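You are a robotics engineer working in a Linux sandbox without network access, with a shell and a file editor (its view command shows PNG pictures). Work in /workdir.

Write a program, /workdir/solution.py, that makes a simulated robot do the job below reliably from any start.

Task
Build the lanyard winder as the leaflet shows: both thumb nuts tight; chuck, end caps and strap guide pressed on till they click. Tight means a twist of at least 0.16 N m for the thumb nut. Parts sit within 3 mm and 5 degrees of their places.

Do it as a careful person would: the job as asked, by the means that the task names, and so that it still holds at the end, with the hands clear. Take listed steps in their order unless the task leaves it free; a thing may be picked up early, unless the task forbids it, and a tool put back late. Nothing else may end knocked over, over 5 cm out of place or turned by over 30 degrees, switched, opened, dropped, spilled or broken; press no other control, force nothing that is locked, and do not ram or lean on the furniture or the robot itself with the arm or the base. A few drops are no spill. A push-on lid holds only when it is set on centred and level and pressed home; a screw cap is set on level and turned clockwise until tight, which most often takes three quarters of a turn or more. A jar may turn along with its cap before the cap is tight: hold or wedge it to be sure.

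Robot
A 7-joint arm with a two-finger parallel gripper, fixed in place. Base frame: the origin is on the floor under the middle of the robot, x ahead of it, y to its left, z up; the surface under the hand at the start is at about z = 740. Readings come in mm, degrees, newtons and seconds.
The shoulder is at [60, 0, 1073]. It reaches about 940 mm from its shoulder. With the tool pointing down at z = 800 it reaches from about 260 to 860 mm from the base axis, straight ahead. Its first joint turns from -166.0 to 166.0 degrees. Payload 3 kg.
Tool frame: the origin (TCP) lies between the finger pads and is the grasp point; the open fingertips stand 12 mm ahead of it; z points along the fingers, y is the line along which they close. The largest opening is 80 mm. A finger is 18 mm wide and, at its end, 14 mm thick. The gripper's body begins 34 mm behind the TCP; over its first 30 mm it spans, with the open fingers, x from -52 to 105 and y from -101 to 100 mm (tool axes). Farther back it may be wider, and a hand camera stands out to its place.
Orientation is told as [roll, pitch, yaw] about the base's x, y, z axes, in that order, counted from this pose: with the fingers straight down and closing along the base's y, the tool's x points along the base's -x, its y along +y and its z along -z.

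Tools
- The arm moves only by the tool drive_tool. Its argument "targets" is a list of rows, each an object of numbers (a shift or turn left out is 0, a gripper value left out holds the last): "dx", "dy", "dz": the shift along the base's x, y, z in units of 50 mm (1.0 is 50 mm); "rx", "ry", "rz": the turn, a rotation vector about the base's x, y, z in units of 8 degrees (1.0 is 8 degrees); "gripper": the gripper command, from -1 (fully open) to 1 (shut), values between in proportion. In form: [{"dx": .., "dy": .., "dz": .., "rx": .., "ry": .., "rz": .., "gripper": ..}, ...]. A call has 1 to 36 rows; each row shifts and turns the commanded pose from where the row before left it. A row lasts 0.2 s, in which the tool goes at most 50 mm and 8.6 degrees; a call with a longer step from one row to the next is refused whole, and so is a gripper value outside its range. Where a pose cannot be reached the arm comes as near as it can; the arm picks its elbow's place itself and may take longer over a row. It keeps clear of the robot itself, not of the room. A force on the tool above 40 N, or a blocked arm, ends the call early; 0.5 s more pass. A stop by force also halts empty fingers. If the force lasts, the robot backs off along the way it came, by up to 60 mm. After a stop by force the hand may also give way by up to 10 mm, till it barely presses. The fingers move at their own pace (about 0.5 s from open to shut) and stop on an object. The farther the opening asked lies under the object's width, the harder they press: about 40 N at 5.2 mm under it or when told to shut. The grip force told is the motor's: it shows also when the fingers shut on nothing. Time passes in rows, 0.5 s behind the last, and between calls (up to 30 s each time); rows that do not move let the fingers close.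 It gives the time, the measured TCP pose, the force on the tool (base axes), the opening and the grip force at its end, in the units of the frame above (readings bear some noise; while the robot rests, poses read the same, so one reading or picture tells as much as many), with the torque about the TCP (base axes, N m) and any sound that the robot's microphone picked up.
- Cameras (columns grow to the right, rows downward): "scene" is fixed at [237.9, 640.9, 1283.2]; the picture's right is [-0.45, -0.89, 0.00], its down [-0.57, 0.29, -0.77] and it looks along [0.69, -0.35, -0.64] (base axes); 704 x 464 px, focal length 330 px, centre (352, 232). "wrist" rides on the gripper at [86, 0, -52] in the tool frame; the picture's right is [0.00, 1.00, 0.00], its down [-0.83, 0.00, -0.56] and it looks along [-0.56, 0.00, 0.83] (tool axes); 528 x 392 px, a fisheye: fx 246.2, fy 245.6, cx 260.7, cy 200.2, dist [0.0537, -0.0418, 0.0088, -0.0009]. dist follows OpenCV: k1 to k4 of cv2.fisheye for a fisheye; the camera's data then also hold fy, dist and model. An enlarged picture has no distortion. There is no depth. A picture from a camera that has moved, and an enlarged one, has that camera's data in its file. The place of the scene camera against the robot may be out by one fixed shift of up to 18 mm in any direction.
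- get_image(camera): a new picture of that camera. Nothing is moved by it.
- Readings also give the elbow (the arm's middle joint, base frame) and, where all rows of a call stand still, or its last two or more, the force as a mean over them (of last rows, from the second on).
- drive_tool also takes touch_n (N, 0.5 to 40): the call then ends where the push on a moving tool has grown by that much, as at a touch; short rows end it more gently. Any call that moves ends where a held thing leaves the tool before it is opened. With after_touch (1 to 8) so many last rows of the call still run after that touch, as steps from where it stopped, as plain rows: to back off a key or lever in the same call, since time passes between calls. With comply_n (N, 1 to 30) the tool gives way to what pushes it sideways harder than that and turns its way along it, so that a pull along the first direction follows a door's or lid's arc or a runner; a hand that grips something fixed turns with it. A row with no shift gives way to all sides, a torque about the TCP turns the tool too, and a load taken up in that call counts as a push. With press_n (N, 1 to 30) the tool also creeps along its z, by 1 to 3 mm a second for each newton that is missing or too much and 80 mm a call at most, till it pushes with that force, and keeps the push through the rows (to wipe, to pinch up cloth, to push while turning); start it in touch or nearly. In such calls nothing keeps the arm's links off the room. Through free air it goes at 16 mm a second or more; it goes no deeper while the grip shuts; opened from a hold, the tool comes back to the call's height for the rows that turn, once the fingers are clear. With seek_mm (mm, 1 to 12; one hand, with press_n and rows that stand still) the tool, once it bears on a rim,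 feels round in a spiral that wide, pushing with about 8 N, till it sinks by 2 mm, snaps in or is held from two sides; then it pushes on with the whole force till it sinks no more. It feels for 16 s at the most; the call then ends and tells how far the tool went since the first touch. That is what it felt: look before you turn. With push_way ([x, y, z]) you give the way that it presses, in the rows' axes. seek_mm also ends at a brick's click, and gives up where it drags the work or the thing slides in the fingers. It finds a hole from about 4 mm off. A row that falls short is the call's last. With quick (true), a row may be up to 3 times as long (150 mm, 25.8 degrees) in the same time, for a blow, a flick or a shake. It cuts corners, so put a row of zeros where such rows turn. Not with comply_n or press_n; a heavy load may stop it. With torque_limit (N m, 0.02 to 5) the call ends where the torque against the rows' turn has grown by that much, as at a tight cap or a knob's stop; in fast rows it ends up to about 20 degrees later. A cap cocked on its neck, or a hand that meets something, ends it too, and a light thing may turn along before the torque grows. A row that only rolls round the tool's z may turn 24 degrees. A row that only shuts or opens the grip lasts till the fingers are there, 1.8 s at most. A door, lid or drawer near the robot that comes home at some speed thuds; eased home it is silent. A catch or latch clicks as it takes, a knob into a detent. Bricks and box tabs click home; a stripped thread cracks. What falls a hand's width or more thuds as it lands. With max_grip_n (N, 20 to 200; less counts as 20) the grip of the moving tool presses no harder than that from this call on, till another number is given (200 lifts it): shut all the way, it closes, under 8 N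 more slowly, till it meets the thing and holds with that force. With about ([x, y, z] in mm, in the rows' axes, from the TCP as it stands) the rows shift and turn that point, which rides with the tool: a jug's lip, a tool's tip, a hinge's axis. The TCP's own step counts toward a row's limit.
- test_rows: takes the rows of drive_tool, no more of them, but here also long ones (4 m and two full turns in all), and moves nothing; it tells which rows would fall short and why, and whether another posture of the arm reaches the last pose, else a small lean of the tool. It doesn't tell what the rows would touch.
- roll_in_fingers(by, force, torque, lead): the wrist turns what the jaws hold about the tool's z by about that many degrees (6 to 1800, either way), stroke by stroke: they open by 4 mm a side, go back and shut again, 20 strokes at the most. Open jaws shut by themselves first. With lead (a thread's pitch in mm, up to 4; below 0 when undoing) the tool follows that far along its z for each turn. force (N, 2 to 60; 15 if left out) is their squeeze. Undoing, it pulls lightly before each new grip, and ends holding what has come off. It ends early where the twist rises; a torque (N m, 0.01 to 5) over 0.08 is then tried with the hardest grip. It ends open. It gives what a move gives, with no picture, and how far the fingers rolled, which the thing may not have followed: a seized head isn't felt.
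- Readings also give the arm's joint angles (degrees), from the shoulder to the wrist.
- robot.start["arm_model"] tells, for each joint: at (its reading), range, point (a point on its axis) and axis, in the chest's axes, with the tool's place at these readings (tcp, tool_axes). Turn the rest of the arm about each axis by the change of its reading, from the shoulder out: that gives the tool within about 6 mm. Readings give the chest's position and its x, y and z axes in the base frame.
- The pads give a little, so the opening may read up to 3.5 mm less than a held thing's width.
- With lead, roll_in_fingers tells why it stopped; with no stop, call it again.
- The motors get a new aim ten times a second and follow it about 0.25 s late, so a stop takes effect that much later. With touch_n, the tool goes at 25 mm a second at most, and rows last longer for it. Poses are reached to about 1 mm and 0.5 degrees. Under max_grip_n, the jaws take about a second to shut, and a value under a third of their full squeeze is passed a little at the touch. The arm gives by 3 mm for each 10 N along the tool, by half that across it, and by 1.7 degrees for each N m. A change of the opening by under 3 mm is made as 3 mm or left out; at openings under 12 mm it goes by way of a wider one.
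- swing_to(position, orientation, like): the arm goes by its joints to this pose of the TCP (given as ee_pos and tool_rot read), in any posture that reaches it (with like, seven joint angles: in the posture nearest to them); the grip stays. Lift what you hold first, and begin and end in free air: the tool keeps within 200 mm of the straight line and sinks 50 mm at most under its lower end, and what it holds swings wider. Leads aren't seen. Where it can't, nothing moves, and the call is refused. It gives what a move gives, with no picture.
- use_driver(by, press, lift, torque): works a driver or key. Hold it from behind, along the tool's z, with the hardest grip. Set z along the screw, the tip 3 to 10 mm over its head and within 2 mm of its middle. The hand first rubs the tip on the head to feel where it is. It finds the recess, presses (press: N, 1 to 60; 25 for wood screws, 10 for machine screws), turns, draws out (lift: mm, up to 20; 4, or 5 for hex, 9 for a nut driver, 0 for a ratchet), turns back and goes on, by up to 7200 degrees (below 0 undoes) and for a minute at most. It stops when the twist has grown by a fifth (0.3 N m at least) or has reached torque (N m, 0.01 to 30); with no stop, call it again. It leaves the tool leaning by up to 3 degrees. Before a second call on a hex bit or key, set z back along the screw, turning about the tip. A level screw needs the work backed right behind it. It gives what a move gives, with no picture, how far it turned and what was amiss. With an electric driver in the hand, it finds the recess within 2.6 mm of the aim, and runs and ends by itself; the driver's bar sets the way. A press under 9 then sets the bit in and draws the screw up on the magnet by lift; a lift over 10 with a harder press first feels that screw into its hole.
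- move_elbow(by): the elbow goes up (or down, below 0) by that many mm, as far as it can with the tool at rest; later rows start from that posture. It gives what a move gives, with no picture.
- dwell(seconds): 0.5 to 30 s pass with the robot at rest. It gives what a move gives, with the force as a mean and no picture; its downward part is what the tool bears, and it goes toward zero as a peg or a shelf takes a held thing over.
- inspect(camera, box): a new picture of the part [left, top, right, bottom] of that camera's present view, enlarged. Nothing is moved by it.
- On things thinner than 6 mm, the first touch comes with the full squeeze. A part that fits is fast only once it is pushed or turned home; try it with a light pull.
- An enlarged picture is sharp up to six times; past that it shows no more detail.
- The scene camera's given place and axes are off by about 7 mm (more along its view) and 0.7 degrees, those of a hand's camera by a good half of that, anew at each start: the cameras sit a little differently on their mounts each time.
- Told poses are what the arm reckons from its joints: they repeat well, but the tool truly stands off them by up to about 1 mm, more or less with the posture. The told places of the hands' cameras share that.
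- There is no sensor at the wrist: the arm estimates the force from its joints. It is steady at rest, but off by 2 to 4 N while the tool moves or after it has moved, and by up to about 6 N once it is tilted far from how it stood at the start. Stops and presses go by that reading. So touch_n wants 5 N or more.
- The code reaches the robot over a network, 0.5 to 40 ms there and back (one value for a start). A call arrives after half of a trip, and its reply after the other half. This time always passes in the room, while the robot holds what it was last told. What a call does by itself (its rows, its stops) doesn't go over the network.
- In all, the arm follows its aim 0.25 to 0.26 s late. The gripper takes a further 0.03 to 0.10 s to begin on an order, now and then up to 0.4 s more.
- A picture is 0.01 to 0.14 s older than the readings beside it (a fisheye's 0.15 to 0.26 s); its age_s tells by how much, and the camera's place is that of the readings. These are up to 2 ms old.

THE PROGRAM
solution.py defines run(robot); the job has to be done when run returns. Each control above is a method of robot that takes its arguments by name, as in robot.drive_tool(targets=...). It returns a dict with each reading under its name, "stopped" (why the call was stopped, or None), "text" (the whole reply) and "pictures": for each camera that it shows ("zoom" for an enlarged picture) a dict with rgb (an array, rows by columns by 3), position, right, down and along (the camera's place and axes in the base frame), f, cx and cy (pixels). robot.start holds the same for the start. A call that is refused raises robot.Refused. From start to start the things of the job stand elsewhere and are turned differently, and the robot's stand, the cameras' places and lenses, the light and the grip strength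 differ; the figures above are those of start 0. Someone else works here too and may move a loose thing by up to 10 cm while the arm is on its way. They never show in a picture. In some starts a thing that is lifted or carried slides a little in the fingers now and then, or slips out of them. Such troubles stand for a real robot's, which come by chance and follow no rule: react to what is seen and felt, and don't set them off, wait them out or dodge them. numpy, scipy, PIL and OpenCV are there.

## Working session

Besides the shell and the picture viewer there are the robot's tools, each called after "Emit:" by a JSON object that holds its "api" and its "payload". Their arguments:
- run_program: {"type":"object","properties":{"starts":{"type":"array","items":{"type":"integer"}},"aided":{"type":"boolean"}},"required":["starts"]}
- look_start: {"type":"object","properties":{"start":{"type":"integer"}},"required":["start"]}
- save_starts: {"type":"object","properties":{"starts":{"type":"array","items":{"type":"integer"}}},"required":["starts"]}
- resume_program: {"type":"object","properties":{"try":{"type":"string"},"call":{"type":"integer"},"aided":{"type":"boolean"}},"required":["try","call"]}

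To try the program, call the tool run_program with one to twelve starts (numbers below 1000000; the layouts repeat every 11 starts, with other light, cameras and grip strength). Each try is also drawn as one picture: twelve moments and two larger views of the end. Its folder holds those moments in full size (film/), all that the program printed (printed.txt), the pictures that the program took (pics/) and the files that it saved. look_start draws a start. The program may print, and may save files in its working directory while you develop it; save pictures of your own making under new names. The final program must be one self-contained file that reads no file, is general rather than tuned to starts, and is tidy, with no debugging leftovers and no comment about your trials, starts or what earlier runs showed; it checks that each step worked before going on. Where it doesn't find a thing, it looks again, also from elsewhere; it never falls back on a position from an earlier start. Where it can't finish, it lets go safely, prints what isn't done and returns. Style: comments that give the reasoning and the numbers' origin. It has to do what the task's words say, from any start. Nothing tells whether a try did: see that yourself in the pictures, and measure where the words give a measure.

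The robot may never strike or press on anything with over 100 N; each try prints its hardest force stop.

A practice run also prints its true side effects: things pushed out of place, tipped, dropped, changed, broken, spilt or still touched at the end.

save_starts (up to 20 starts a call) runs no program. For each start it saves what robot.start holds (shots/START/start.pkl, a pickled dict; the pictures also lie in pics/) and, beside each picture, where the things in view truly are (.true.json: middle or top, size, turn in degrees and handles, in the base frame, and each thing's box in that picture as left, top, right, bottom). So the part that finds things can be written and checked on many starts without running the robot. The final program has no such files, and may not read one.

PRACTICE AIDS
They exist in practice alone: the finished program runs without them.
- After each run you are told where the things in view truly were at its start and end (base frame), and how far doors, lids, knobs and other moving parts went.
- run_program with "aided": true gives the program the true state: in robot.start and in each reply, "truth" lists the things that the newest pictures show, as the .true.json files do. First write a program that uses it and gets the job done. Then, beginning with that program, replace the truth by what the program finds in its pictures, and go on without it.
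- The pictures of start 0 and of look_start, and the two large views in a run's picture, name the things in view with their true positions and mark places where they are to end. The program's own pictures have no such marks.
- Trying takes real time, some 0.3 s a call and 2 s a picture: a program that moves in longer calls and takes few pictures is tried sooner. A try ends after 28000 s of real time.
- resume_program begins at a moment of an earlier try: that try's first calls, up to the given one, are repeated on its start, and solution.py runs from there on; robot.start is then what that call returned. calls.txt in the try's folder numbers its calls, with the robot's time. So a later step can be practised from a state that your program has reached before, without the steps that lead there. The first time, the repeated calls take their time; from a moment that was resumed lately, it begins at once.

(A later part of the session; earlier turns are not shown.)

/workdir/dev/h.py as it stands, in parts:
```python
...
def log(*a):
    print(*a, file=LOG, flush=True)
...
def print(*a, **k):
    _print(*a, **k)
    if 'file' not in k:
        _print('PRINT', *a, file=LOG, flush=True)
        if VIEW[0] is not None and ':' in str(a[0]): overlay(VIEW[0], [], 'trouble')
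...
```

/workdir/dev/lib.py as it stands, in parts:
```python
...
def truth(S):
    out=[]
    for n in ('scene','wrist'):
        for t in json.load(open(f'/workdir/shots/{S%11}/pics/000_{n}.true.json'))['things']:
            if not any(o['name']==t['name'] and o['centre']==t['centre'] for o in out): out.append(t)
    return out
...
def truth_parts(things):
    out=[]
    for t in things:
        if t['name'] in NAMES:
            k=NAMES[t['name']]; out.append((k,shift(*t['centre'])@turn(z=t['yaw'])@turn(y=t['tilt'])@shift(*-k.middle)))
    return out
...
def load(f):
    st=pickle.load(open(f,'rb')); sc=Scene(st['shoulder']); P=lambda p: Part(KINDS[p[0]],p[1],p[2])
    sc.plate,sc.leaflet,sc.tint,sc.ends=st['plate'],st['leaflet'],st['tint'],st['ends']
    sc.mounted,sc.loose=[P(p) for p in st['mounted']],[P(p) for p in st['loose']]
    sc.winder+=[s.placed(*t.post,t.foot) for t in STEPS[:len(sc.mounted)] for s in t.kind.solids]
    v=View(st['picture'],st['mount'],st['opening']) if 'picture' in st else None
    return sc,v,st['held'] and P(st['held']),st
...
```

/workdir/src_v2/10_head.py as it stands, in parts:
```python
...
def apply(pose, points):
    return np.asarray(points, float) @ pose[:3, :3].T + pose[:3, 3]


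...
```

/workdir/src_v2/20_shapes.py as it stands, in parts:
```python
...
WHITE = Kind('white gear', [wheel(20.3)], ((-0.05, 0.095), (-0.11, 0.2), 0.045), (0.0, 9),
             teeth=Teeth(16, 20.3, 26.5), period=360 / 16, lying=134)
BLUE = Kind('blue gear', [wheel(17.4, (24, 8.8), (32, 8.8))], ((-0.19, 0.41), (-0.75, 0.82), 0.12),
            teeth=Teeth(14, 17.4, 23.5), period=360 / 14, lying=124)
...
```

Emit:
{"api": "run_program", "payload": {"starts": [58,61,53,54]}}

```text
start 58: the program ran to its end; ended at 1382 s after 773 calls; force stops 0; side effects: none; picture: runs/028_start58/film.png
truly, at the start (base frame, mm): brass bush middle [698.0, -100.0, 745.0], turned 102.0 degrees; brass bush middle [548.0, -237.0, 745.0], turned 4.0 degrees; brass bush middle [398.0, -309.0, 745.0], turned 121.0 degrees; crank wheel middle [902.0, -291.0, 765.0], turned 21.0 degrees; white gear middle [807.0, -47.0, 752.0], turned 124.0 degrees; blue gear middle [619.0, -161.0, 756.0], turned -150.0 degrees; guide roller middle [580.0, -554.0, 754.0], turned 5.0 degrees; guide roller middle [441.0, -635.0, 754.0], turned 92.0 degrees; guide roller middle [312.0, -376.0, 754.0], turned -95.0 degrees; thumb nut middle [211.0, -453.0, 747.0], turned -14.0 degrees; thumb nut middle [344.0, -536.0, 747.0], turned 30.0 degrees; card chuck middle [288.0, -814.0, 752.0], turned 18.0 degrees; end cap middle [360.0, -600.0, 747.0], turned -114.0 degrees; end cap middle [275.0, -501.0, 747.0], turned 25.0 degrees; end cap middle [451.0, -702.0, 747.0], turned 26.0 degrees; strap guide middle [161.0, -728.0, 750.0], turned -157.0 degrees
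truly, at the end (base frame, mm): crank wheel middle [629.0, -318.0, 790.0], turned -134.0 degrees; white gear middle [573.0, -373.0, 777.0], turned 169.0 degrees; blue gear middle [541.0, -406.0, 781.0], turned 97.0 degrees; guide roller middle [476.0, -429.0, 826.0], turned 60.0 degrees; guide roller middle [442.0, -463.0, 826.0], turned 139.0 degrees; guide roller middle [500.0, -487.0, 826.0], turned -90.0 degrees; thumb nut middle [573.0, -373.0, 797.0], turned 32.0 degrees; thumb nut middle [629.0, -317.0, 797.0], turned 59.0 degrees; card chuck middle [541.0, -406.0, 810.0], turned 45.0 degrees; end cap middle [476.0, -429.0, 848.0], turned -109.0 degrees; end cap middle [500.0, -487.0, 848.0], turned 51.0 degrees; end cap middle [442.0, -463.0, 848.0], turned 142.0 degrees; strap guide middle [463.0, -524.0, 821.0], turned -135.0 degrees; winder base middle [551.0, -395.0, 795.0], turned -135.0 degrees; winder leaflet middle [729.0, -597.0, 873.0], turned -134.0 degrees
brass bush on gear post 1: the brass bush is no longer where it was seen
The winder is built: all parts are seen on their seats, the nuts are tight and the push fits have clicked.
real 1582 cpu 115

start 61: the program ran to its end; ended at 1364 s after 766 calls; force stops 1, the hardest at 40 N; side effects: none; picture: runs/028_start61/film.png
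truly, at the start (base frame, mm): brass bush middle [502.0, 55.0, 745.0], turned -63.0 degrees; brass bush middle [442.0, 195.0, 745.0], turned -32.0 degrees; brass bush middle [536.0, 440.0, 745.0], turned 87.0 degrees; crank wheel middle [738.0, 415.0, 765.0], turned -89.0 degrees; white gear middle [591.0, 271.0, 752.0], turned -50.0 degrees; blue gear middle [503.0, 303.0, 756.0], turned -21.0 degrees; guide roller middle [618.0, -254.0, 754.0], turned -125.0 degrees; guide roller middle [703.0, -219.0, 754.0], turned -65.0 degrees; guide roller middle [492.0, -298.0, 754.0], turned 122.0 degrees; thumb nut middle [737.0, -287.0, 747.0], turned 168.0 degrees; thumb nut middle [395.0, -285.0, 747.0], turned -8.0 degrees; card chuck middle [508.0, -488.0, 752.0], turned 81.0 degrees; end cap middle [833.0, -191.0, 747.0], turned 158.0 degrees; end cap middle [535.0, -238.0, 747.0], turned -96.0 degrees; end cap middle [526.0, -388.0, 747.0], turned 156.0 degrees; strap guide middle [653.0, -328.0, 750.0], turned 72.0 degrees
truly, at the end (base frame, mm): crank wheel middle [620.0, 120.0, 790.0], turned -89.0 degrees; white gear middle [620.0, 42.0, 777.0], turned 168.0 degrees; blue gear middle [620.0, -4.0, 781.0], turned -144.0 degrees; guide roller middle [648.0, -91.0, 826.0], turned -125.0 degrees; guide roller middle [589.0, -67.0, 826.0], turned -26.0 degrees; guide roller middle [590.0, -115.0, 826.0], turned -167.0 degrees; thumb nut middle [620.0, 120.0, 797.0], turned -137.0 degrees; thumb nut middle [620.0, 41.0, 797.0], turned 63.0 degrees; card chuck middle [620.0, -4.0, 810.0], turned -90.0 degrees; end cap middle [648.0, -91.0, 848.0], turned -131.0 degrees; end cap middle [590.0, -67.0, 848.0], turned -96.0 degrees; end cap middle [590.0, -115.0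, 848.0], turned -144.0 degrees; strap guide middle [648.0, -143.0, 821.0], turned -90.0 degrees; winder base middle [620.0, 10.0, 795.0], turned -90.0 degrees; winder leaflet middle [843.0, 59.0, 873.0], turned -95.0 degrees
white gear on gear post 2: the white gear is no longer where it was seen
The winder is built: all parts are seen on their seats, the nuts are tight and the push fits have clicked.
real 1569 cpu 118

start 53: the program ran to its end; ended at 998 s after 707 calls; force stops 0; side effects: none; picture: runs/028_start53/film.png
truly, at the start (base frame, mm): brass bush middle [501.0, 84.0, 745.0], turned 145.0 degrees; brass bush middle [699.0, 534.0, 745.0], turned -112.0 degrees; brass bush middle [644.0, 344.0, 745.0], turned -160.0 degrees; crank wheel middle [488.0, 281.0, 765.0], turned -159.0 degrees; white gear middle [851.0, 361.0, 752.0], turned -88.0 degrees; blue gear middle [720.0, 320.0, 756.0], turned -7.0 degrees; guide roller middle [842.0, -310.0, 754.0], turned -86.0 degrees; guide roller middle [665.0, -221.0, 754.0], turned -87.0 degrees; guide roller middle [556.0, -222.0, 754.0], turned 25.0 degrees; thumb nut middle [781.0, 81.0, 747.0], turned -152.0 degrees; thumb nut middle [728.0, -279.0, 747.0], turned 78.0 degrees; card chuck middle [585.0, -438.0, 752.0], turned -58.0 degrees; end cap middle [508.0, 21.0, 747.0], turned 112.0 degrees; end cap middle [515.0, -154.0, 747.0], turned -93.0 degrees; end cap middle [668.0, -363.0, 747.0], turned 113.0 degrees; strap guide middle [649.0, -275.0, 750.0], turned 31.0 degrees
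truly, at the end (base frame, mm): brass bush middle [670.0, 91.0, 759.0], turned 154.0 degrees; brass bush middle [670.0, 46.0, 759.0], turned -87.0 degrees; crank wheel middle [670.0, 170.0, 790.0], turned -90.0 degrees; white gear middle [937.0, 375.0, 752.0], turned -89.0 degrees; blue gear middle [720.0, 320.0, 756.0], turned -7.0 degrees; guide roller middle [842.0, -310.0, 754.0], turned -86.0 degrees; guide roller middle [665.0, -221.0, 754.0], turned -87.0 degrees; guide roller middle [556.0, -222.0, 754.0], turned 25.0 degrees; thumb nut middle [781.0, 81.0, 747.0], turned -152.0 degrees; thumb nut middle [728.0, -279.0, 747.0], turned 78.0 degrees; card chuck middle [585.0, -438.0, 752.0], turned -58.0 degrees; end cap middle [508.0, 21.0, 747.0], turned 112.0 degrees; end cap middle [515.0, -154.0, 747.0], turned -93.0 degrees; end cap middle [668.0, -363.0, 747.0], turned 113.0 degrees; strap guide middle [649.0, -275.0, 750.0], turned 31.0 degrees; winder base middle [670.0, 60.0, 795.0], turned -90.0 degrees
white gear on gear post 2: the white gear is no longer where it was seen
white gear on gear post 2: no white gear can be found or reached
white gear on gear post 2: no white gear can be found or reached
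white gear on gear post 2: no white gear can be found or reached
white gear on gear post 2: no white gear can be found or reached
white gear on gear post 2: no white gear can be found or reached
white gear on gear post 2: no white gear can be found or reached
white gear on gear post 2: no white gear can be found or reached
Stopped: white gear on gear post 2 failed 8 times. Not done: white gear on gear post 2; blue gear on gear post 3; thumb nut on gear post 1; thumb nut on gear post 2; chuck on the blue gear; roller on roller post 1; roller on roller post 2; roller on roller post 3; end cap on roller post 1; end cap on roller post 2; end cap on roller post 3; strap guide on the square post
real 849 cpu 228

start 54: the program ran to its end; ended at 1299 s after 733 calls; force stops 0; side effects: none; picture: runs/028_start54/film.png
truly, at the start (base frame, mm): brass bush middle [607.0, 547.0, 745.0], turned 121.0 degrees; brass bush middle [538.0, 493.0, 745.0], turned 51.0 degrees; brass bush middle [456.0, 294.0, 745.0], turned -134.0 degrees; crank wheel middle [725.0, 449.0, 765.0], turned 173.0 degrees; white gear middle [380.0, 281.0, 752.0], turned 62.0 degrees; blue gear middle [709.0, 601.0, 756.0], turned -4.0 degrees; guide roller middle [722.0, -123.0, 754.0], turned 107.0 degrees; guide roller middle [663.0, -122.0, 754.0], turned -88.0 degrees; guide roller middle [745.0, 69.0, 754.0], turned -9.0 degrees; thumb nut middle [402.0, -230.0, 747.0], turned 140.0 degrees; thumb nut middle [511.0, 60.0, 747.0], turned 6.0 degrees; card chuck middle [760.0, -228.0, 752.0], turned -158.0 degrees; end cap middle [492.0, -20.0, 747.0], turned -64.0 degrees; end cap middle [472.0, -138.0, 747.0], turned -11.0 degrees; end cap middle [461.0, -243.0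, 747.0], turned -64.0 degrees; strap guide middle [657.0, -211.0, 750.0], turned -146.0 degrees
truly, at the end (base frame, mm): crank wheel middle [620.0, 220.0, 790.0], turned -89.0 degrees; white gear middle [620.0, 142.0, 777.0], turned 78.0 degrees; blue gear middle [620.0, 95.0, 781.0], turned 42.0 degrees; guide roller middle [590.0, -15.0, 826.0], turned 148.0 degrees; guide roller middle [648.0, 9.0, 826.0], turned -49.0 degrees; guide roller middle [590.0, 33.0, 826.0], turned 22.0 degrees; thumb nut middle [620.0, 141.0, 797.0], turned -169.0 degrees; thumb nut middle [620.0, 220.0, 797.0], turned 46.0 degrees; card chuck middle [620.0, 95.0, 810.0], turned 90.0 degrees; end cap middle [590.0, 33.0, 848.0], turned -63.0 degrees; end cap middle [648.0, 9.0, 848.0], turned 7.0 degrees; end cap middle [590.0, -15.0, 848.0], turned -13.0 degrees; strap guide middle [648.0, -43.0, 821.0], turned -90.0 degrees; winder base middle [620.0, 110.0, 795.0], turned -90.0 degrees; winder leaflet middle [885.0, 131.0, 873.0], turned -92.0 degrees
white gear on gear post 2: the white gear is no longer where it was seen
The winder is built: all parts are seen on their seats, the nuts are tight and the push fits have clicked.
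real 1497 cpu 116
```

```bash
cd /workdir
W=200 ./lg 028_start53 2>/dev/null | head -0; grep -v '^  #' runs/028_start53/log.txt | sed "s/('end cap[^)]*))//g; s/('roller[^)]*))//g; s/('strap[^)]*))//g" | awk '/===== white gear/,0' | cut -c1-200 | head -30; python - <<'EOF'
import pickle
st=pickle.load(open('/workdir/runs/028_start53/s_survey.pkl','rb')); print(st['shoulder'], st['plate'][:3,3])
EOF
grep -n "hardest at 40" runs/028_start61/log.txt | head -2 | cut -c1-400
```

```text
===== white gear on gear post 2 real 230 cpu 21
take_in [('white gear', [851.0, 362.0, 752.0], 0, np.float64(1.02))]
pick white gear [850.77 362.36 752.13] lean 40 cost 24 drop
PRINT white gear on gear post 2: the white gear is no longer where it was seen
take_in [('white gear', [937.0, 377.0, 752.0], 0, np.float64(1.07)), ('blue gear', [720.0, 321.0, 756.0], 0, np.float64(0.92))]
===== white gear on gear post 2 real 257 cpu 31
take_in [('white gear', [937.0, 376.0, 752.0], 0, np.float64(0.96))]
take_in []
take_in [('blue gear', [720.0, 322.0, 756.0], 0, np.float64(1.0))]
take_in [, ('blue gear', [721.0, 322.0, 756.0], 0, np.float64(1.03))]
take_in [, , ('thumb nut', [729.0, -278.0, 748.0], 0, np.float64(1.23)), , , ]
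take_in [('chuck', [586.0, -437.0, 752.0], 108, np.float64(1.3)), , ]
take_in [, ('chuck', [586.0, -437.0, 752.0], 108, np.float64(1.32)), ('thumb nut', [729.0, -277.0, 748.0], 0, np.float64(1.28)), , , ]
take_in [('thumb nut', [729.0, -278.0, 748.0], 0, np.float64(1.29)), , , ]
take_in [('thumb nut', [781.0, 82.0, 748.0], 0, np.float64(1.34))]
take_in [('white gear', [937.0, 377.0, 752.0], 0, np.float64(1.17)), ('blue gear', [720.0, 322.0, 756.0], 0, np.float64(0.9))]
take_in [('blue gear', [720.0, 322.0, 756.0], 0, np.float64(1.01))]
take_in [('thumb nut', [781.0, 82.0, 748.0], 0, np.float64(1.31)), ('blue gear', [720.0, 322.0, 756.0], 0, np.float64(1.1))]
take_in [, , ('thumb nut', [781.0, 82.0, 748.0], 0, np.float64(1.32))]
take_in []
take_in [('blue gear', [720.0, 322.0, 756.0], 0, np.float64(1.08))]
take_in [, ]
take_in [, , , , ]
take_in [('chuck', [586.0, -437.0, 752.0], 108, np.float64(1.31)), , ]
take_in [('thumb nut', [729.0, -277.0, 748.0], 0, np.float64(1.33)), , , ]
take_in [('thumb nut', [729.0, -277.0, 748.0], 0, np.float64(1.31)), , , ]
take_in [('thumb nut', [781.0, 83.0, 748.0], 0, np.float64(1.34))]
take_in [('white gear', [937.0, 378.0, 752.0], 0, np.float64(1.2)), ('blue gear', [720.0, 322.0, 756.0], 0, np.float64(1.03))]
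take_in []
PRINT white gear on gear post 2: no white gear can be found or reached
[6.000e+01 1.000e-01 1.073e+03] [670.08885572  60.66790923 740.13015817]
252:  #182 d {3 press_n: 8 seek_mm: 5 push_way: 0 0 -1} t273 P620.2 43.4 789.4 R0.0 0.1 -89.5 F0.7 -0.2 1.5 T0.11 -0.06 -0.05 w24.6/33 STOP stops so far: 1, the hardest at 40 N | stopped in row 3: the force on the tool passed its limit at 40 N (the readings are from after the stop); the commanded pose is now the measured one @j [22, 32, -16, 123, 19, 28, 81]
253:  #183 d {1 max_grip_n: 200} t274 P620.1 43.4 789.2 R0.0 0.1 -89.5 F-0.1 -0.1 1.4 T0.06 -0.13 -0.06 w33.6/0  stops so far: 1, the hardest at 40 N @j [22, 32, -16, 123, 19, 28, 81]
```

View /workdir/runs/028_start53/film.png

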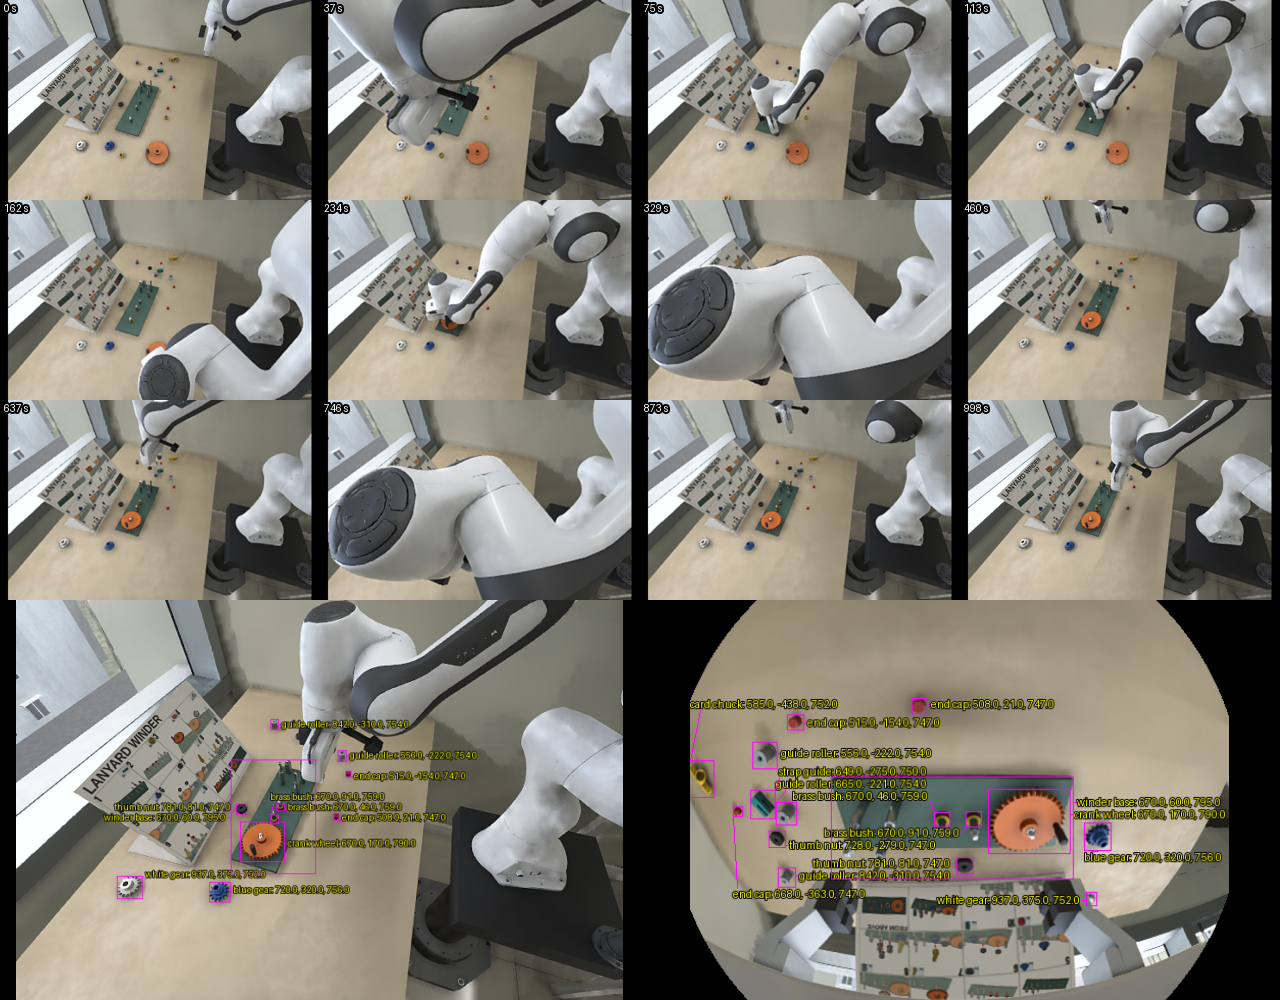

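```bash
cd /workdir && cat > dev/mv.py <<'EOF'
import glob,re,math
for f in sorted(glob.glob('runs/0[12]*_start*/log.txt')):
    L=[l for l in open(f) if not l.startswith('  #')]
    for i,l in enumerate(L):
        if l.startswith('PRINT') and 'no longer where' in l:
            p=[x for x in L[:i] if x.startswith('pick ')][-1]; m=re.match(r'pick (.*?) \[(.*?)\]',p); name=m.group(1); a=list(map(float,m.group(2).split()))
            before=[tuple(map(float,x)) for y in L[:i] if y.startswith('take_in') for x in re.findall(r"\('%s', \[(.*?), (.*?), "%name,y)]
            for y in L[i:]:
                c=[tuple(map(float,x)) for x in re.findall(r"\('%s', \[(.*?), (.*?), "%name,y)] if y.startswith('take_in') else []
                c=[x for x in c if all(math.dist(x,b)>12 for b in before) and math.dist(x,a[:2])<130]
                if c:
                    b=c[0]; r=lambda p: math.hypot(p[0]-60,p[1])
                    print(f.split('/')[1],l.split(':')[0][6:],'| d %.0f r %.0f -> %.0f'%(math.dist(a[:2],b),r(a),r(b))); break
            else: print(f.split('/')[1],l.split(':')[0][6:],'?')
EOF
python dev/mv.py; cat > dev/mv2.py <<'EOF'
exec(open('dev/lib.py').read())
rng=np.random.default_rng(0)
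for S in range(11):
    P=truth_parts(truth(S)); out=''
    for k,T in P:
        m=apply(T,k.middle)[:2]-(60,0)
        if np.linalg.norm(m)>805:
            a=rng.uniform(0,6.283,4000); d=rng.uniform(50,100,4000); r=np.linalg.norm(m+np.c_[d*np.cos(a),d*np.sin(a)],axis=1)
            out+=' %s %.0f (%.2f %.2f %.2f)'%(k.name.split()[-1] if k not in (WHITE,BLUE) else k.name,np.linalg.norm(m),(r>893).mean(),(r>920).mean(),(r>950).mean())
    print(S,out)
EOF
python dev/mv2.py
```

```text
020_start41 crank wheel on gear post 1 | d 95 r 783 -> 856
020_start51 crank wheel on gear post 1 | d 73 r 800 -> 740
022_start44 chuck on the blue gear | d 68 r 568 -> 519
022_start62 white gear on gear post 2 | d 99 r 550 -> 547
023_start45 brass bush on gear post 1 | d 70 r 678 -> 723
023_start52 brass bush on gear post 1 | d 91 r 717 -> 635
024_start47 brass bush on gear post 2 | d 57 r 543 -> 580
026_start20 brass bush on gear post 1 | d 85 r 678 -> 683
026_start20 crank wheel on gear post 1 ?
026_start20 crank wheel on gear post 1 ?
026_start20 end cap on roller post 2 | d 57 r 558 -> 600
027_start50 blue gear on gear post 3 | d 15 r 547 -> 556
028_start53 white gear on gear post 2 | d 87 r 870 -> 955
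028_start54 white gear on gear post 2 | d 93 r 425 -> 485
028_start58 brass bush on gear post 1 | d 74 r 647 -> 585
028_start61 white gear on gear post 2 | d 93 r 596 -> 625
0  chuck 839 (0.23 0.06 0.00)
1  wheel 846 (0.28 0.09 0.00)
2  bush 858 (0.34 0.15 0.01) wheel 809 (0.04 0.00 0.00)
3  wheel 891 (0.52 0.39 0.19) chuck 845 (0.27 0.09 0.00)
4  wheel 870 (0.41 0.26 0.06)
5  wheel 878 (0.45 0.31 0.10) blue gear 835 (0.18 0.04 0.00)
6 
7 
8  wheel 869 (0.41 0.24 0.05) white gear 829 (0.15 0.02 0.00)
9  bush 833 (0.18 0.03 0.00) white gear 869 (0.42 0.27 0.06) roller 841 (0.24 0.07 0.00)
10  blue gear 885 (0.49 0.36 0.15)
```

```bash
cd /workdir && W=330 ./lg 028_start61 168 186 2>/dev/null | cut -c1-330 || true; cat lg; grep -n -B14 "#182 d" runs/028_start61/log.txt | cut -c1-260
```

```text
  #168 d {1 touch_n: 10} t250 P569.4 360.6 786.7 R0.0 0.0 51.7 F0.0 -0.1 1.5 T0.03 -0.15 0.05 w39.6/0  
  #169 d {5 touch_n: 10} t251 P569.6 360.9 769.7 R0.0 0.0 51.2 F-0.9 1.1 1.1 T0.02 -0.33 -0.06 w39.6/0  
  #170 d {5 touch_n: 6.0} t253 P569.5 360.6 764.4 R0.1 0.0 51.2 F-1.0 1.1 0.7 T-0.16 -0.21 -0.04 w39.6/0  
  #171 d {1 max_grip_n: 20} t254 P569.5 360.7 764.5 R0.1 0.0 51.6 F-1.0 0.0 0.8 T-0.05 -0.22 -0.07 w24.9/20  
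  #172 d {1 max_grip_n: 200} t255 P569.5 360.7 764.5 R0.1 0.0 51.7 F-0.9 0.1 0.7 T-0.05 -0.21 -0.07 w24.6/33  
  #173 d {6} t257 P569.3 360.6 800.1 R0.1 0.0 51.7 F-0.9 -0.9 -1.1 T0.22 -0.05 0.03 w24.6/34  
picked True [569.26 361.03 752.71]
  #174 d {2} t258 P569.2 360.4 870.2 R0.1 0.1 51.6 F-0.7 0.2 0.5 T-0.03 0.01 0.0 w24.6/34  
  #175 d {18} t262 P620.2 41.9 870.4 R0.0 0.1 -87.0 F-2.5 0.7 0.5 T0.05 -0.34 0.09 w24.6/34  
  #176 d {1} t263 P619.5 42.3 840.5 R0.1 0.1 -87.5 F-1.3 -1.2 1.8 T0.21 -0.05 0.07 w24.6/33  
see_held 0.4519190470050284 shift [-0.22 -0.19 -0.16] turn [-0.08  0.21 -2.22]
winder_in 0.57 [-0.29  0.28  0.13]
  #179 d {4 touch_n: 8} t265 P620.7 42.4 834.6 R0.0 0.1 -89.5 F-1.2 0.3 1.3 T0.2 -0.25 0.11 w24.6/33  
  #180 d {3 touch_n: 8} t266 P620.8 43.0 828.9 R0.0 0.1 -89.5 F-0.1 -1.4 0.6 T0.19 -0.08 0.22 w24.6/34  
lined up white gear on gear post 2 uvz [-32.09   0.28  25.13] tilt 0.0 yaw -56.2 home z 789.2
  #181 d {35 touch_n: 7} t270 P620.5 43.0 812.2 R0.0 0.1 -89.5 F-0.7 1.3 2.5 T0.16 0.11 0.07 w24.6/34 STOP stopped in row 17: the force on the tool changed by as much as was asked; the commanded pose now lies on the row's line, as far along as the tool got
  #182 d {3 press_n: 8 seek_mm: 5 push_way: 0 0 -1} t273 P620.2 43.4 789.4 R0.0 0.1 -89.5 F0.7 -0.2 1.5 T0.11 -0.06 -0.05 w24.6/33 STOP stops so far: 1, the hardest at 40 N | stopped in row 3: the force on the tool passed its limit at 40 N (the readings are from after the stop); the commanded pose is now the measured one
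  #183 d {1 max_grip_n: 200} t274 P620.1 43.4 789.2 R0.0 0.1 -89.5 F-0.1 -0.1 1.4 T0.06 -0.13 -0.06 w33.6/0  stops so far: 1, the hardest at 40 N
  #184 d {7} t276 P620.3 43.7 831.0 R0.0 0.1 -89.5 F-0.5 -0.6 0.1 T0.23 -0.06 0.05 w33.6/0  stops so far: 1, the hardest at 40 N
  #185 d {1 max_grip_n: 200} t277 P620.3 43.7 830.9 R0.0 0.1 -89.5 F-0.5 -0.5 0.1 T0.22 -0.07 0.06 w49.5/0  stops so far: 1, the hardest at 40 N
see_held 0.699609427591681 shift [-0.53 -0.04 -0.19] turn [-0.03  0.16  0.  ]
winder_in 0.73 [-0.23 -0.46  0.06]
  #540 d {4 touch_n: 8} t1047 P645.9 -90.4 876.0 R0.1 -0.4 9.9 F-1.2 1.0 1.6 T0.02 -0.3 0.04 w21.3/34  stops so far: 1, the hardest at 40 N
  #541 d {3 touch_n: 8} t1048 P646.0 -90.5 871.0 R0.1 -0.4 9.9 F-1.0 1.0 2.5 T-0.24 -0.24 0.01 w21.3/34  stops so far: 1, the hardest at 40 N
lined up roller on roller post 2 uvz [100.77  27.54  72.06] tilt 0.0 yaw 90.1 home z 830.1
  #542 d {36 touch_n: 7} t1056 P647.2 -90.3 829.6 R0.0 0.1 9.8 F1.0 -0.2 5.6 T0.11 -0.08 -0.06 w21.3/34  stops so far: 1, the hardest at 40 N
  #543 d {1 max_grip_n: 200} t1057 P646.8 -90.2 828.0 R0.0 0.1 9.8 F-1.4 -1.0 1.2 T0.23 -0.2 -0.12 w35.1/0  stops so far: 1, the hardest at 40 N
  #544 d {8} t1059 P646.2 -90.3 878.0 R-0.1 0.1 9.9 F-0.9 -1.4 0.5 T0.15 -0.14 -0.11 w35.1/0  stops so far: 1, the hardest at 40 N
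  #545 d {1 max_grip_n: 200} t1060 P646.2 -90.3 878.0 R-0.1 0.1 9.9 F-1.0 -1.4 0.5 T0.17 -0.15 -0.11 w50.1/0  stops so far: 1, the hardest at 40 N
winder_in 0.72 [-0.25 -0.35  0.22]
see_mounted uvz [100.64  27.91  71.91] tilt 0.0 yaw 0.1 above -0.31 agree 0.65
===== roller on roller post 3 real 1266 cpu 96
  #548 d {7} t1063 P457.9 -274.5 948.5 R0.1 9.7 -34.5 F0.3 1.8 1.9 T-0.08 0.11 0.05 w50.1/0  stops so far: 1, the hardest at 40 N
take_in [('end cap', [535.0, -238.0, 747.0], 0, (1.34)), ('end cap', [526.0, -388.0, 747.0], 0, (1.3)), ('roller', [492.0, -297.0, 754.0], 0, (1.15))]
pick roller [ 491.9  -297.26  754.42] lean 0 cost 10 
  #551 d {1 max_grip_n: 200} t1066 P458.3 -274.0 948.3 R0.0 9.7 -34.4 F0.0 1.3 1.8 T-0.05 0.03 0.0 w41.1/0  stops so far: 1, the hardest at 40 N
  #552 d {5} t1067 P491.9 -297.6 835.6 R0.2 0.1 -9.8 F-1.4 -0.1 0.9 T0.08 -0.21 -0.02 w41.1/0  stops so far: 1, the hardest at 40 N
  #553 d {2} t1068 P492.0 -297.3 794.6 R0.2 0.1 -9.9 F-1.4 0.9 2.2 T-0.01 -0.14 -0.02 w41.1/0  stops so far: 1, the hardest at 40 N
  #556 d {2 touch_n: 10} t1071 P491.8 -297.5 789.9 R0.2 0.0 -9.9 F-1.9 0.9 1.8 T-0.05 -0.18 -0.05 w41.1/0  stops so far: 1, the hardest at 40 N
  #557 d {7 touch_n: 10} t1073 P492.6 -297.2 762.7 R-0.3 0.2 -9.9 F-0.9 0.1 2.6 T0.11 -0.03 0.11 w41.1/0  stops so far: 1, the hardest at 40 N
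  #558 d {5 touch_n: 6.0} t1074 P492.2 -297.4 757.5 R-0.3 0.2 -9.9 F-2.2 -1.1 3.1 T0.24 -0.43 0.08 w41.1/0  stops so far: 1, the hardest at 40 N
  #559 d {1 max_grip_n: 20} t1076 P492.2 -297.4 757.6 R-0.3 0.2 -9.9 F-2.7 -0.4 3.2 T0.16 -0.49 0.07 w21.6/20  stops so far: 1, the hardest at 40 N
  #560 d {1 max_grip_n: 200} t1076 P492.2 -297.5 757.6 R-0.3 0.2 -9.9 F-2.6 -0.6 3.3 T0.16 -0.47 0.05 w21.6/34  stops so far: 1, the hardest at 40 N
  #561 d {7} t1078 P492.5 -297.1 803.2 R-0.3 0.2 -9.9 F-1.5 0.5 1.2 T0.06 -0.37 -0.06 w21.6/34  stops so far: 1, the hardest at 40 N
picked True [ 492.13 -297.19  754.12]
  #562 d {2} t1079 P492.0 -297.2 870.4 R-0.3 0.3 -9.9 F-1.0 0.6 1.6 T0.1 -0.17 -0.09 w21.6/34  stops so far: 1, the hardest at 40 N
  #563 d {9} t1082 P589.7 -114.3 882.2 R0.3 -0.3 59.6 F-1.0 -0.2 3.1 T0.13 -0.23 0.07 w21.6/34  stops so far: 1, the hardest at 40 N
see_held 0.7167609017629255 shift [-0.36  0.03 -0.02] turn [-0.04  0.21  0.  ]
winder_in 0.70 [ 0.67 -0.53  0.12]
  #566 d {4 touch_n: 8} t1085 P589.4 -115.1 875.7 R0.3 -0.1 59.8 F-0.2 -0.5 3.4 T0.26 -0.07 -0.02 w21.6/35  stops so far: 1, the hardest at 40 N
  #567 d {3 touch_n: 8} t1086 P589.4 -115.2 871.3 R-0.3 -0.2 59.8 F-0.9 0.0 0.5 T0.15 -0.06 -0.02 w21.6/34  stops so far: 1, the hardest at 40 N
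lined up roller on roller post 3 uvz [125.67 -30.53  72.12] tilt 0.0 yaw 160.0 home z 830.1
  #568 d {36 touch_n: 7} t1088 P589.7 -115.0 865.3 R-0.2 -0.2 59.8 F0.7 -0.1 1.0 T0.26 0.18 -0.1 w21.6/34 STOP stops so far: 1, the hardest at 40 N | stopped in row 9: the force on the tool changed by as much as was asked; the commanded pose now lies on the row's line, as far along as the tool got
  #569 d {3 press_n: 8 seek_mm: 5 push_way: 0 0 -1} t1098 P590.3 -114.1 829.6 R-0.2 0.0 59.5 F-0.3 0.5 1.2 T0.05 -0.18 0.01 w21.3/33 STOP the tool went since the first touch: [0.2, 0.8, -0.1] | stops so far: 1, the hardest at 40 N | stopped in row 3: it sank and bears again, or is held from two sides; the commanded pose is now t
  #570 d {1 max_grip_n: 200} t1098 P590.3 -114.2 829.6 R-0.2 0.0 59.5 F-0.3 0.4 1.3 T0.06 -0.18 0.02 w35.4/0  stops so far: 1, the hardest at 40 N
  #571 d {7} t1100 P590.3 -114.4 878.0 R-0.2 0.0 59.5 F1.1 0.3 0.2 T-0.05 0.02 0.09 w35.4/0  stops so far: 1, the hardest at 40 N
  #572 d {1 max_grip_n: 200} t1101 P590.2 -114.4 878.0 R-0.2 0.0 59.5 F1.0 0.3 0.3 T-0.05 0.01 0.08 w50.4/0  stops so far: 1, the hardest at 40 N
winder_in 0.70 [ 0.73 -0.26  0.62]
see_mounted uvz [125.59 -30.03  72.89] tilt 0.0 yaw 0.1 above 0.26 agree 0.64
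===== end cap on roller post 1 real 1313 cpu 99
  #575 d {13} t1106 P497.9 -219.3 940.6 R-0.1 10.1 -26.8 F0.4 1.8 0.1 T-0.21 0.08 0.02 w50.4/0  stops so far: 1, the hardest at 40 N
take_in [('end cap', [526.0, -388.0, 747.0], 0, (1.31)), ('end cap', [535.0, -238.0, 747.0], 0, (1.29)), ('strap guide', [654.0, -328.0, 750.0], 90, (1.19))]
pick end cap [ 534.86 -237.69  747.44] lean 0 cost 8 
  #578 d {1 max_grip_n: 200} t1109 P498.1 -219.0 940.4 R-0.1 10.1 -26.5 F0.6 1.8 0.0 T-0.22 0.11 0.0 w30.3/0  stops so far: 1, the hardest at 40 N
  #579 d {5} t1110 P534.2 -238.1 835.3 R0.0 0.0 0.3 F-2.1 -0.1 2.0 T0.03 -0.16 0.03 w30.3/0  stops so far: 1, the hardest at 40 N
  #580 d {2} t1111 P534.6 -237.6 780.2 R0.0 0.0 0.2 F-1.4 0.1 2.4 T0.05 -0.16 -0.11 w30.3/0  stops so far: 1, the hardest at 40 N
  #583 d {2 touch_n: 10} t1114 P534.9 -237.4 776.2 R0.0 0.0 0.2 F-0.8 0.5 1.8 T0.05 -0.14 0.14 w30.3/0  stops so far: 1, the hardest at 40 N
  #584 d {4 touch_n: 10} t1115 P535.1 -237.0 761.0 R0.0 0.0 0.2 F-2.1 0.2 2.5 T0.02 -0.26 0.04 w30.3/0  stops so far: 1, the hardest at 40 N
  #585 d {5 touch_n: 6.0} t1117 P534.6 -237.7 755.5 R0.0 0.0 -0.3 F-2.1 -0.2 2.4 T0.05 -0.25 0.02 w30.3/0  stops so far: 1, the hardest at 40 N
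  #586 d {1 max_grip_n: 20} t1118 P534.7 -237.7 755.5 R0.0 0.0 -0.3 F-2.1 -0.2 2.4 T0.05 -0.25 0.03 w15.0/20  stops so far: 1, the hardest at 40 N
  #587 d {1 max_grip_n: 200} t1119 P534.7 -237.7 755.5 R0.0 0.0 -0.3 F-2.1 -0.2 2.4 T0.06 -0.25 0.04 w15.0/34  stops so far: 1, the hardest at 40 N
  #588 d {6} t1120 P534.6 -238.0 790.5 R0.0 0.0 -0.3 F-1.7 1.0 0.0 T0.02 -0.21 0.04 w15.0/34  stops so far: 1, the hardest at 40 N
picked True [ 534.58 -237.68  747.25]
  #589 d {2} t1121 P534.7 -237.5 870.9 R-0.1 0.0 -0.3 F-0.7 -1.3 -1.2 T0.21 -0.23 -0.01 w15.0/34  stops so far: 1, the hardest at 40 N
  #590 d {7} t1123 P589.7 -66.1 879.7 R0.2 -0.1 0.1 F-0.7 -0.4 1.3 T0.06 -0.18 0.02 w15.0/34  stops so far: 1, the hardest at 40 N
see_held 0.6220126573242537 shift [-0.27  0.04 -0.05] turn [-0.01 -0.38  0.  ]
winder_in 0.65 [-0.1  -0.31  0.13]
  #593 d {3 touch_n: 8} t1126 P589.3 -66.7 873.7 R-0.2 0.1 0.1 F-0.4 -0.4 3.0 T-0.01 -0.02 0.01 w15.0/34  stops so far: 1, the hardest at 40 N
  #594 d {3 touch_n: 8} t1127 P589.3 -66.7 868.3 R-0.2 0.1 0.1 F-1.2 0.3 2.0 T0.12 -0.14 -0.1 w15.0/34  stops so far: 1, the hardest at 40 N
lined up end cap on roller post 1 uvz [ 76.9  -30.31 101.13] tilt 0.0 yaw 90.1 home z 856.8
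  #595 d {12 touch_n: 7} t1130 P589.6 -66.6 857.7 R-0.2 0.1 0.1 F-0.6 1.0 4.4 T-0.08 0.09 0.0 w15.0/34 STOP stops so far: 1, the hardest at 40 N | stopped in row 12: the force on the tool changed by as much as was asked; the commanded pose now lies on the row's line, as far along as the tool got
  #596 d {10 touch_n: 14} t1132 P589.7 -66.5 856.7 R-0.2 0.0 0.1 F0.0 1.2 3.8 T-0.24 -0.04 -0.01 w15.0/34 STOP heard: snap | stops so far: 1, the hardest at 40 N | stopped in row 7: the force on the tool changed by as much as was asked; the commanded pose now lies on the row's line, as far along as the tool got
  #597 d {9 touch_n: 12} t1134 P589.7 -66.5 856.7 R-0.2 0.0 0.2 F0.0 1.2 3.7 T-0.23 -0.04 0.03 w15.0/34 STOP stops so far: 1, the hardest at 40 N | stopped in row 7: the force on the tool changed by as much as was asked; the commanded pose now lies on the row's line, as far along as the tool got
  #598 d {1 max_grip_n: 200} t1135 P589.7 -66.5 856.8 R-0.2 0.0 0.2 F-0.7 0.4 2.7 T-0.04 -0.07 0.05 w24.0/0  stops so far: 1, the hardest at 40 N
  #599 d {5} t1137 P589.4 -66.5 883.2 R-0.2 0.1 0.2 F-1.6 -0.4 0.3 T0.04 -0.16 -0.04 w24.0/0  stops so far: 1, the hardest at 40 N
  #600 d {1 max_grip_n: 200} t1138 P589.5 -66.5 883.2 R-0.2 0.1 0.2 F-1.6 -0.5 0.2 T0.03 -0.15 -0.05 w49.8/0  stops so far: 1, the hardest at 40 N
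winder_in 0.64 [-0.14 -0.5   0.23]
see_mounted uvz [ 77.01 -30.33 100.97] tilt 0.0 yaw 0.0 above -0.26 agree 0.82
===== end cap on roller post 2 real 1352 cpu 101
  #603 d {7} t1141 P803.8 -219.8 941.0 R0.5 9.8 46.3 F-1.3 0.6 1.3 T0.02 -0.18 -0.16 w49.8/0  stops so far: 1, the hardest at 40 N
take_in [('end cap', [833.0, -190.0, 747.0], 0, (1.29))]
pick end cap [ 832.79 -190.34  747.43] lean 25 cost 21 drop
  #606 d {1 max_grip_n: 200} t1144 P804.2 -219.5 941.1 R0.3 9.8 46.1 F-1.5 1.6 1.9 T-0.08 -0.17 0.01 w30.0/0  stops so far: 1, the hardest at 40 N
  #607 d {8} t1146 P813.4 -242.0 900.9 R0.0 -25.2 69.8 F-0.3 0.2 0.4 T0.06 -0.11 0.0 w30.0/0  stops so far: 1, the hardest at 40 N
  #608 d {4} t1147 P832.5 -190.8 782.1 R0.0 -25.1 69.6 F-1.6 0.9 1.7 T-0.15 -0.21 -0.06 w30.0/0  stops so far: 1, the hardest at 40 N
  #611 d {2 touch_n: 10} t1150 P832.9 -191.0 778.4 R0.0 -25.1 70.1 F-1.8 -0.6 3.8 T0.03 -0.14 -0.13 w30.0/0  stops so far: 1, the hardest at 40 N
  #612 d {4 touch_n: 10} t1151 P832.6 -190.6 762.8 R0.0 -25.1 70.1 F-2.9 -0.6 1.9 T0.03 -0.34 -0.04 w30.0/0  stops so far: 1, the hardest at 40 N
  #613 d {5 touch_n: 6.0} t1152 P832.8 -190.9 757.7 R0.0 -25.1 70.1 F0.0 -1.4 2.7 T0.05 -0.05 0.09 w30.0/0  stops so far: 1, the hardest at 40 N
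  #614 d {1 max_grip_n: 20} t1154 P832.7 -190.8 757.7 R0.0 -25.1 70.1 F0.0 -1.5 2.8 T0.07 -0.06 0.09 w15.3/20  stops so far: 1, the hardest at 40 N
  #615 d {1 max_grip_n: 200} t1154 P832.7 -190.8 757.7 R0.0 -25.1 70.1 F-0.1 -1.4 2.8 T0.06 -0.07 0.08 w15.0/34  stops so far: 1, the hardest at 40 N
  #616 d {6} t1156 P833.0 -191.2 792.6 R0.0 -25.1 70.1 F-0.2 1.6 1.6 T0.02 -0.1 -0.1 w15.0/34  stops so far: 1, the hardest at 40 N
picked True [ 832.8  -191.01  747.18]
  #617 d {4} t1158 P814.3 -243.3 909.5 R0.1 -25.1 70.1 F-1.2 -1.1 0.1 T0.17 -0.27 -0.1 w15.0/34  stops so far: 1, the hardest at 40 N
  #618 d {4} t1160 P687.2 -117.5 909.6 R0.0 0.1 70.0 F-1.1 -1.2 3.0 T0.29 -0.15 0.03 w15.0/34  stops so far: 1, the hardest at 40 N
  #619 d {19} t1164 P511.0 340.7 836.3 R-0.1 -24.9 -170.2 F-1.2 0.3 1.0 T0.02 -0.29 0.08 w15.0/34  stops so far: 1, the hardest at 40 N
  #620 move_elbow {by: 200} t1166 P510.8 341.0 836.1 R0.0 -24.9 -170.3 F-2.2 1.8 1.9 T-0.07 -0.24 -0.01 w15.0/34  out of reach, approached as far as the arm can: row 1 | stops so far: 1, the hardest at 40 N
  #621 d {2} t1166 P509.5 340.3 788.0 R0.0 -24.9 -169.8 F0.3 1.1 2.3 T-0.05 -0.03 -0.06 w15.0/34  stops so far: 1, the hardest at 40 N
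see_held 0.7824112188825372 shift [-0.47 -0.04 -0.1 ] turn [-0.05 -0.27  0.02]
  #624 d {5 touch_n: 10} t1170 P509.9 341.7 764.1 R0.0 -24.9 -169.8 F-1.3 1.1 0.6 T-0.05 -0.25 -0.08 w15.0/34  stops so far: 1, the hardest at 40 N
  #625 d {7 touch_n: 5} t1172 P509.9 341.6 757.5 R0.0 -24.9 -169.8 F0.5 0.8 1.9 T0.14 0.03 -0.16 w15.0/34 STOP stops so far: 1, the hardest at 40 N | stopped in row 7: the force on the tool changed by as much as was asked; the commanded pose now lies on the row's line, as far along as the tool got
  #626 d {1 max_grip_n: 200} t1173 P509.9 341.6 757.5 R0.0 -24.9 -169.8 F0.4 0.8 1.8 T0.14 0.02 -0.16 w30.0/0  stops so far: 1, the hardest at 40 N
  #627 d {5} t1174 P509.2 341.0 782.5 R0.0 -24.9 -169.8 F-0.4 2.2 1.1 T-0.12 0.0 -0.05 w30.0/0  stops so far: 1, the hardest at 40 N
  #628 d {2} t1176 P508.6 340.4 835.2 R0.0 -24.7 -169.8 F-2.0 0.6 0.8 T0.0 -0.17 -0.18 w30.0/0  stops so far: 1, the hardest at 40 N
  #629 d {22} t1180 P476.2 316.8 940.5 R-0.2 9.9 36.8 F-1.9 0.0 2.5 T0.09 -0.14 -0.12 w30.0/0  stops so far: 1, the hardest at 40 N
take_in [('end cap', [509.0, 341.0, 747.0], 0, (1.3))]
pick end cap [509.03 341.25 747.44] lean 0 cost 6 
  #632 d {1 max_grip_n: 200} t1182 P476.3 316.8 940.7 R-0.2 10.0 37.0 F-2.1 -0.2 2.4 T0.08 -0.15 -0.12 w30.0/0  stops so far: 1, the hardest at 40 N
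  #633 d {5} t1184 P509.1 341.4 836.2 R0.1 0.3 60.0 F-1.0 0.5 2.0 T-0.07 -0.15 -0.15 w30.0/0  stops so far: 1, the hardest at 40 N
  #634 d {2} t1185 P509.2 341.8 779.9 R0.1 0.3 59.9 F-1.0 0.6 2.3 T0.07 -0.3 -0.02 w30.0/0  stops so far: 1, the hardest at 40 N
#!/bin/bash
# lg RUN [from-pattern] : compact log
f=$(ls -d /workdir/runs/$1*|head -1)/log.txt
if [ -n "$2" ]; then sed -n "/$2/,/${3:-ZZZZ}/p" $f; else cat $f; fi | grep -v 'inspect$\|dwell.*0.5\|== state' | sed 's/ @j.*//; s/np.float64//g' | cut -c1-${W:-260}
238-picked True [569.26 361.03 752.71]
239-== state held4 call 173
240-  #174 d {2} t258 P569.2 360.4 870.2 R0.1 0.1 51.6 F-0.7 0.2 0.5 T-0.03 0.01 0.0 w24.6/34   @j [27, 28, 9, 111, -6, 41, -12]
241-  #175 d {18} t262 P620.2 41.9 870.4 R0.0 0.1 -87.0 F-2.5 0.7 0.5 T0.05 -0.34 0.09 w24.6/34   @j [25, 21, -20, 125, 12, 36, 83]
242-  #176 d {1} t263 P619.5 42.3 840.5 R0.1 0.1 -87.5 F-1.3 -1.2 1.8 T0.21 -0.05 0.07 w24.6/33   @j [24, 25, -19, 125, 15, 33, 82]
243-  #177 dwell {seconds: 0.5} t264 P619.3 42.2 840.1 R0.0 0.1 -87.5 F-0.7 -0.1 2.8 T0.11 0.0 0.07 w24.6/34   @j [24, 25, -19, 125, 15, 33, 82]
244-  #178 inspect
245-see_held 0.4519190470050284 shift [-0.22 -0.19 -0.16] turn [-0.08  0.21 -2.22]
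246-winder_in 0.57 [-0.29  0.28  0.13]
247-  #179 d {4 touch_n: 8} t265 P620.7 42.4 834.6 R0.0 0.1 -89.5 F-1.2 0.3 1.3 T0.2 -0.25 0.11 w24.6/33   @j [24, 26, -19, 124, 15, 32, 83]
248-  #180 d {3 touch_n: 8} t266 P620.8 43.0 828.9 R0.0 0.1 -89.5 F-0.1 -1.4 0.6 T0.19 -0.08 0.22 w24.6/34   @j [24, 26, -18, 124, 16, 32, 83]
249-lined up white gear on gear post 2 uvz [-32.09   0.28  25.13] tilt 0.0 yaw -56.2 home z 789.2
250-== state lined4 call 180
251-  #181 d {35 touch_n: 7} t270 P620.5 43.0 812.2 R0.0 0.1 -89.5 F-0.7 1.3 2.5 T0.16 0.11 0.07 w24.6/34 STOP stopped in row 17: the force on the tool changed by as much as was asked; the commanded pose now lies on the row's line, as far along as the tool got
252:  #182 d {3 press_n: 8 seek_mm: 5 push_way: 0 0 -1} t273 P620.2 43.4 789.4 R0.0 0.1 -89.5 F0.7 -0.2 1.5 T0.11 -0.06 -0.05 w24.6/33 STOP stops so far: 1, the hardest at 40 N | stopped in row 3: the force on the tool passed its limit at 40 N (the readings ar
```

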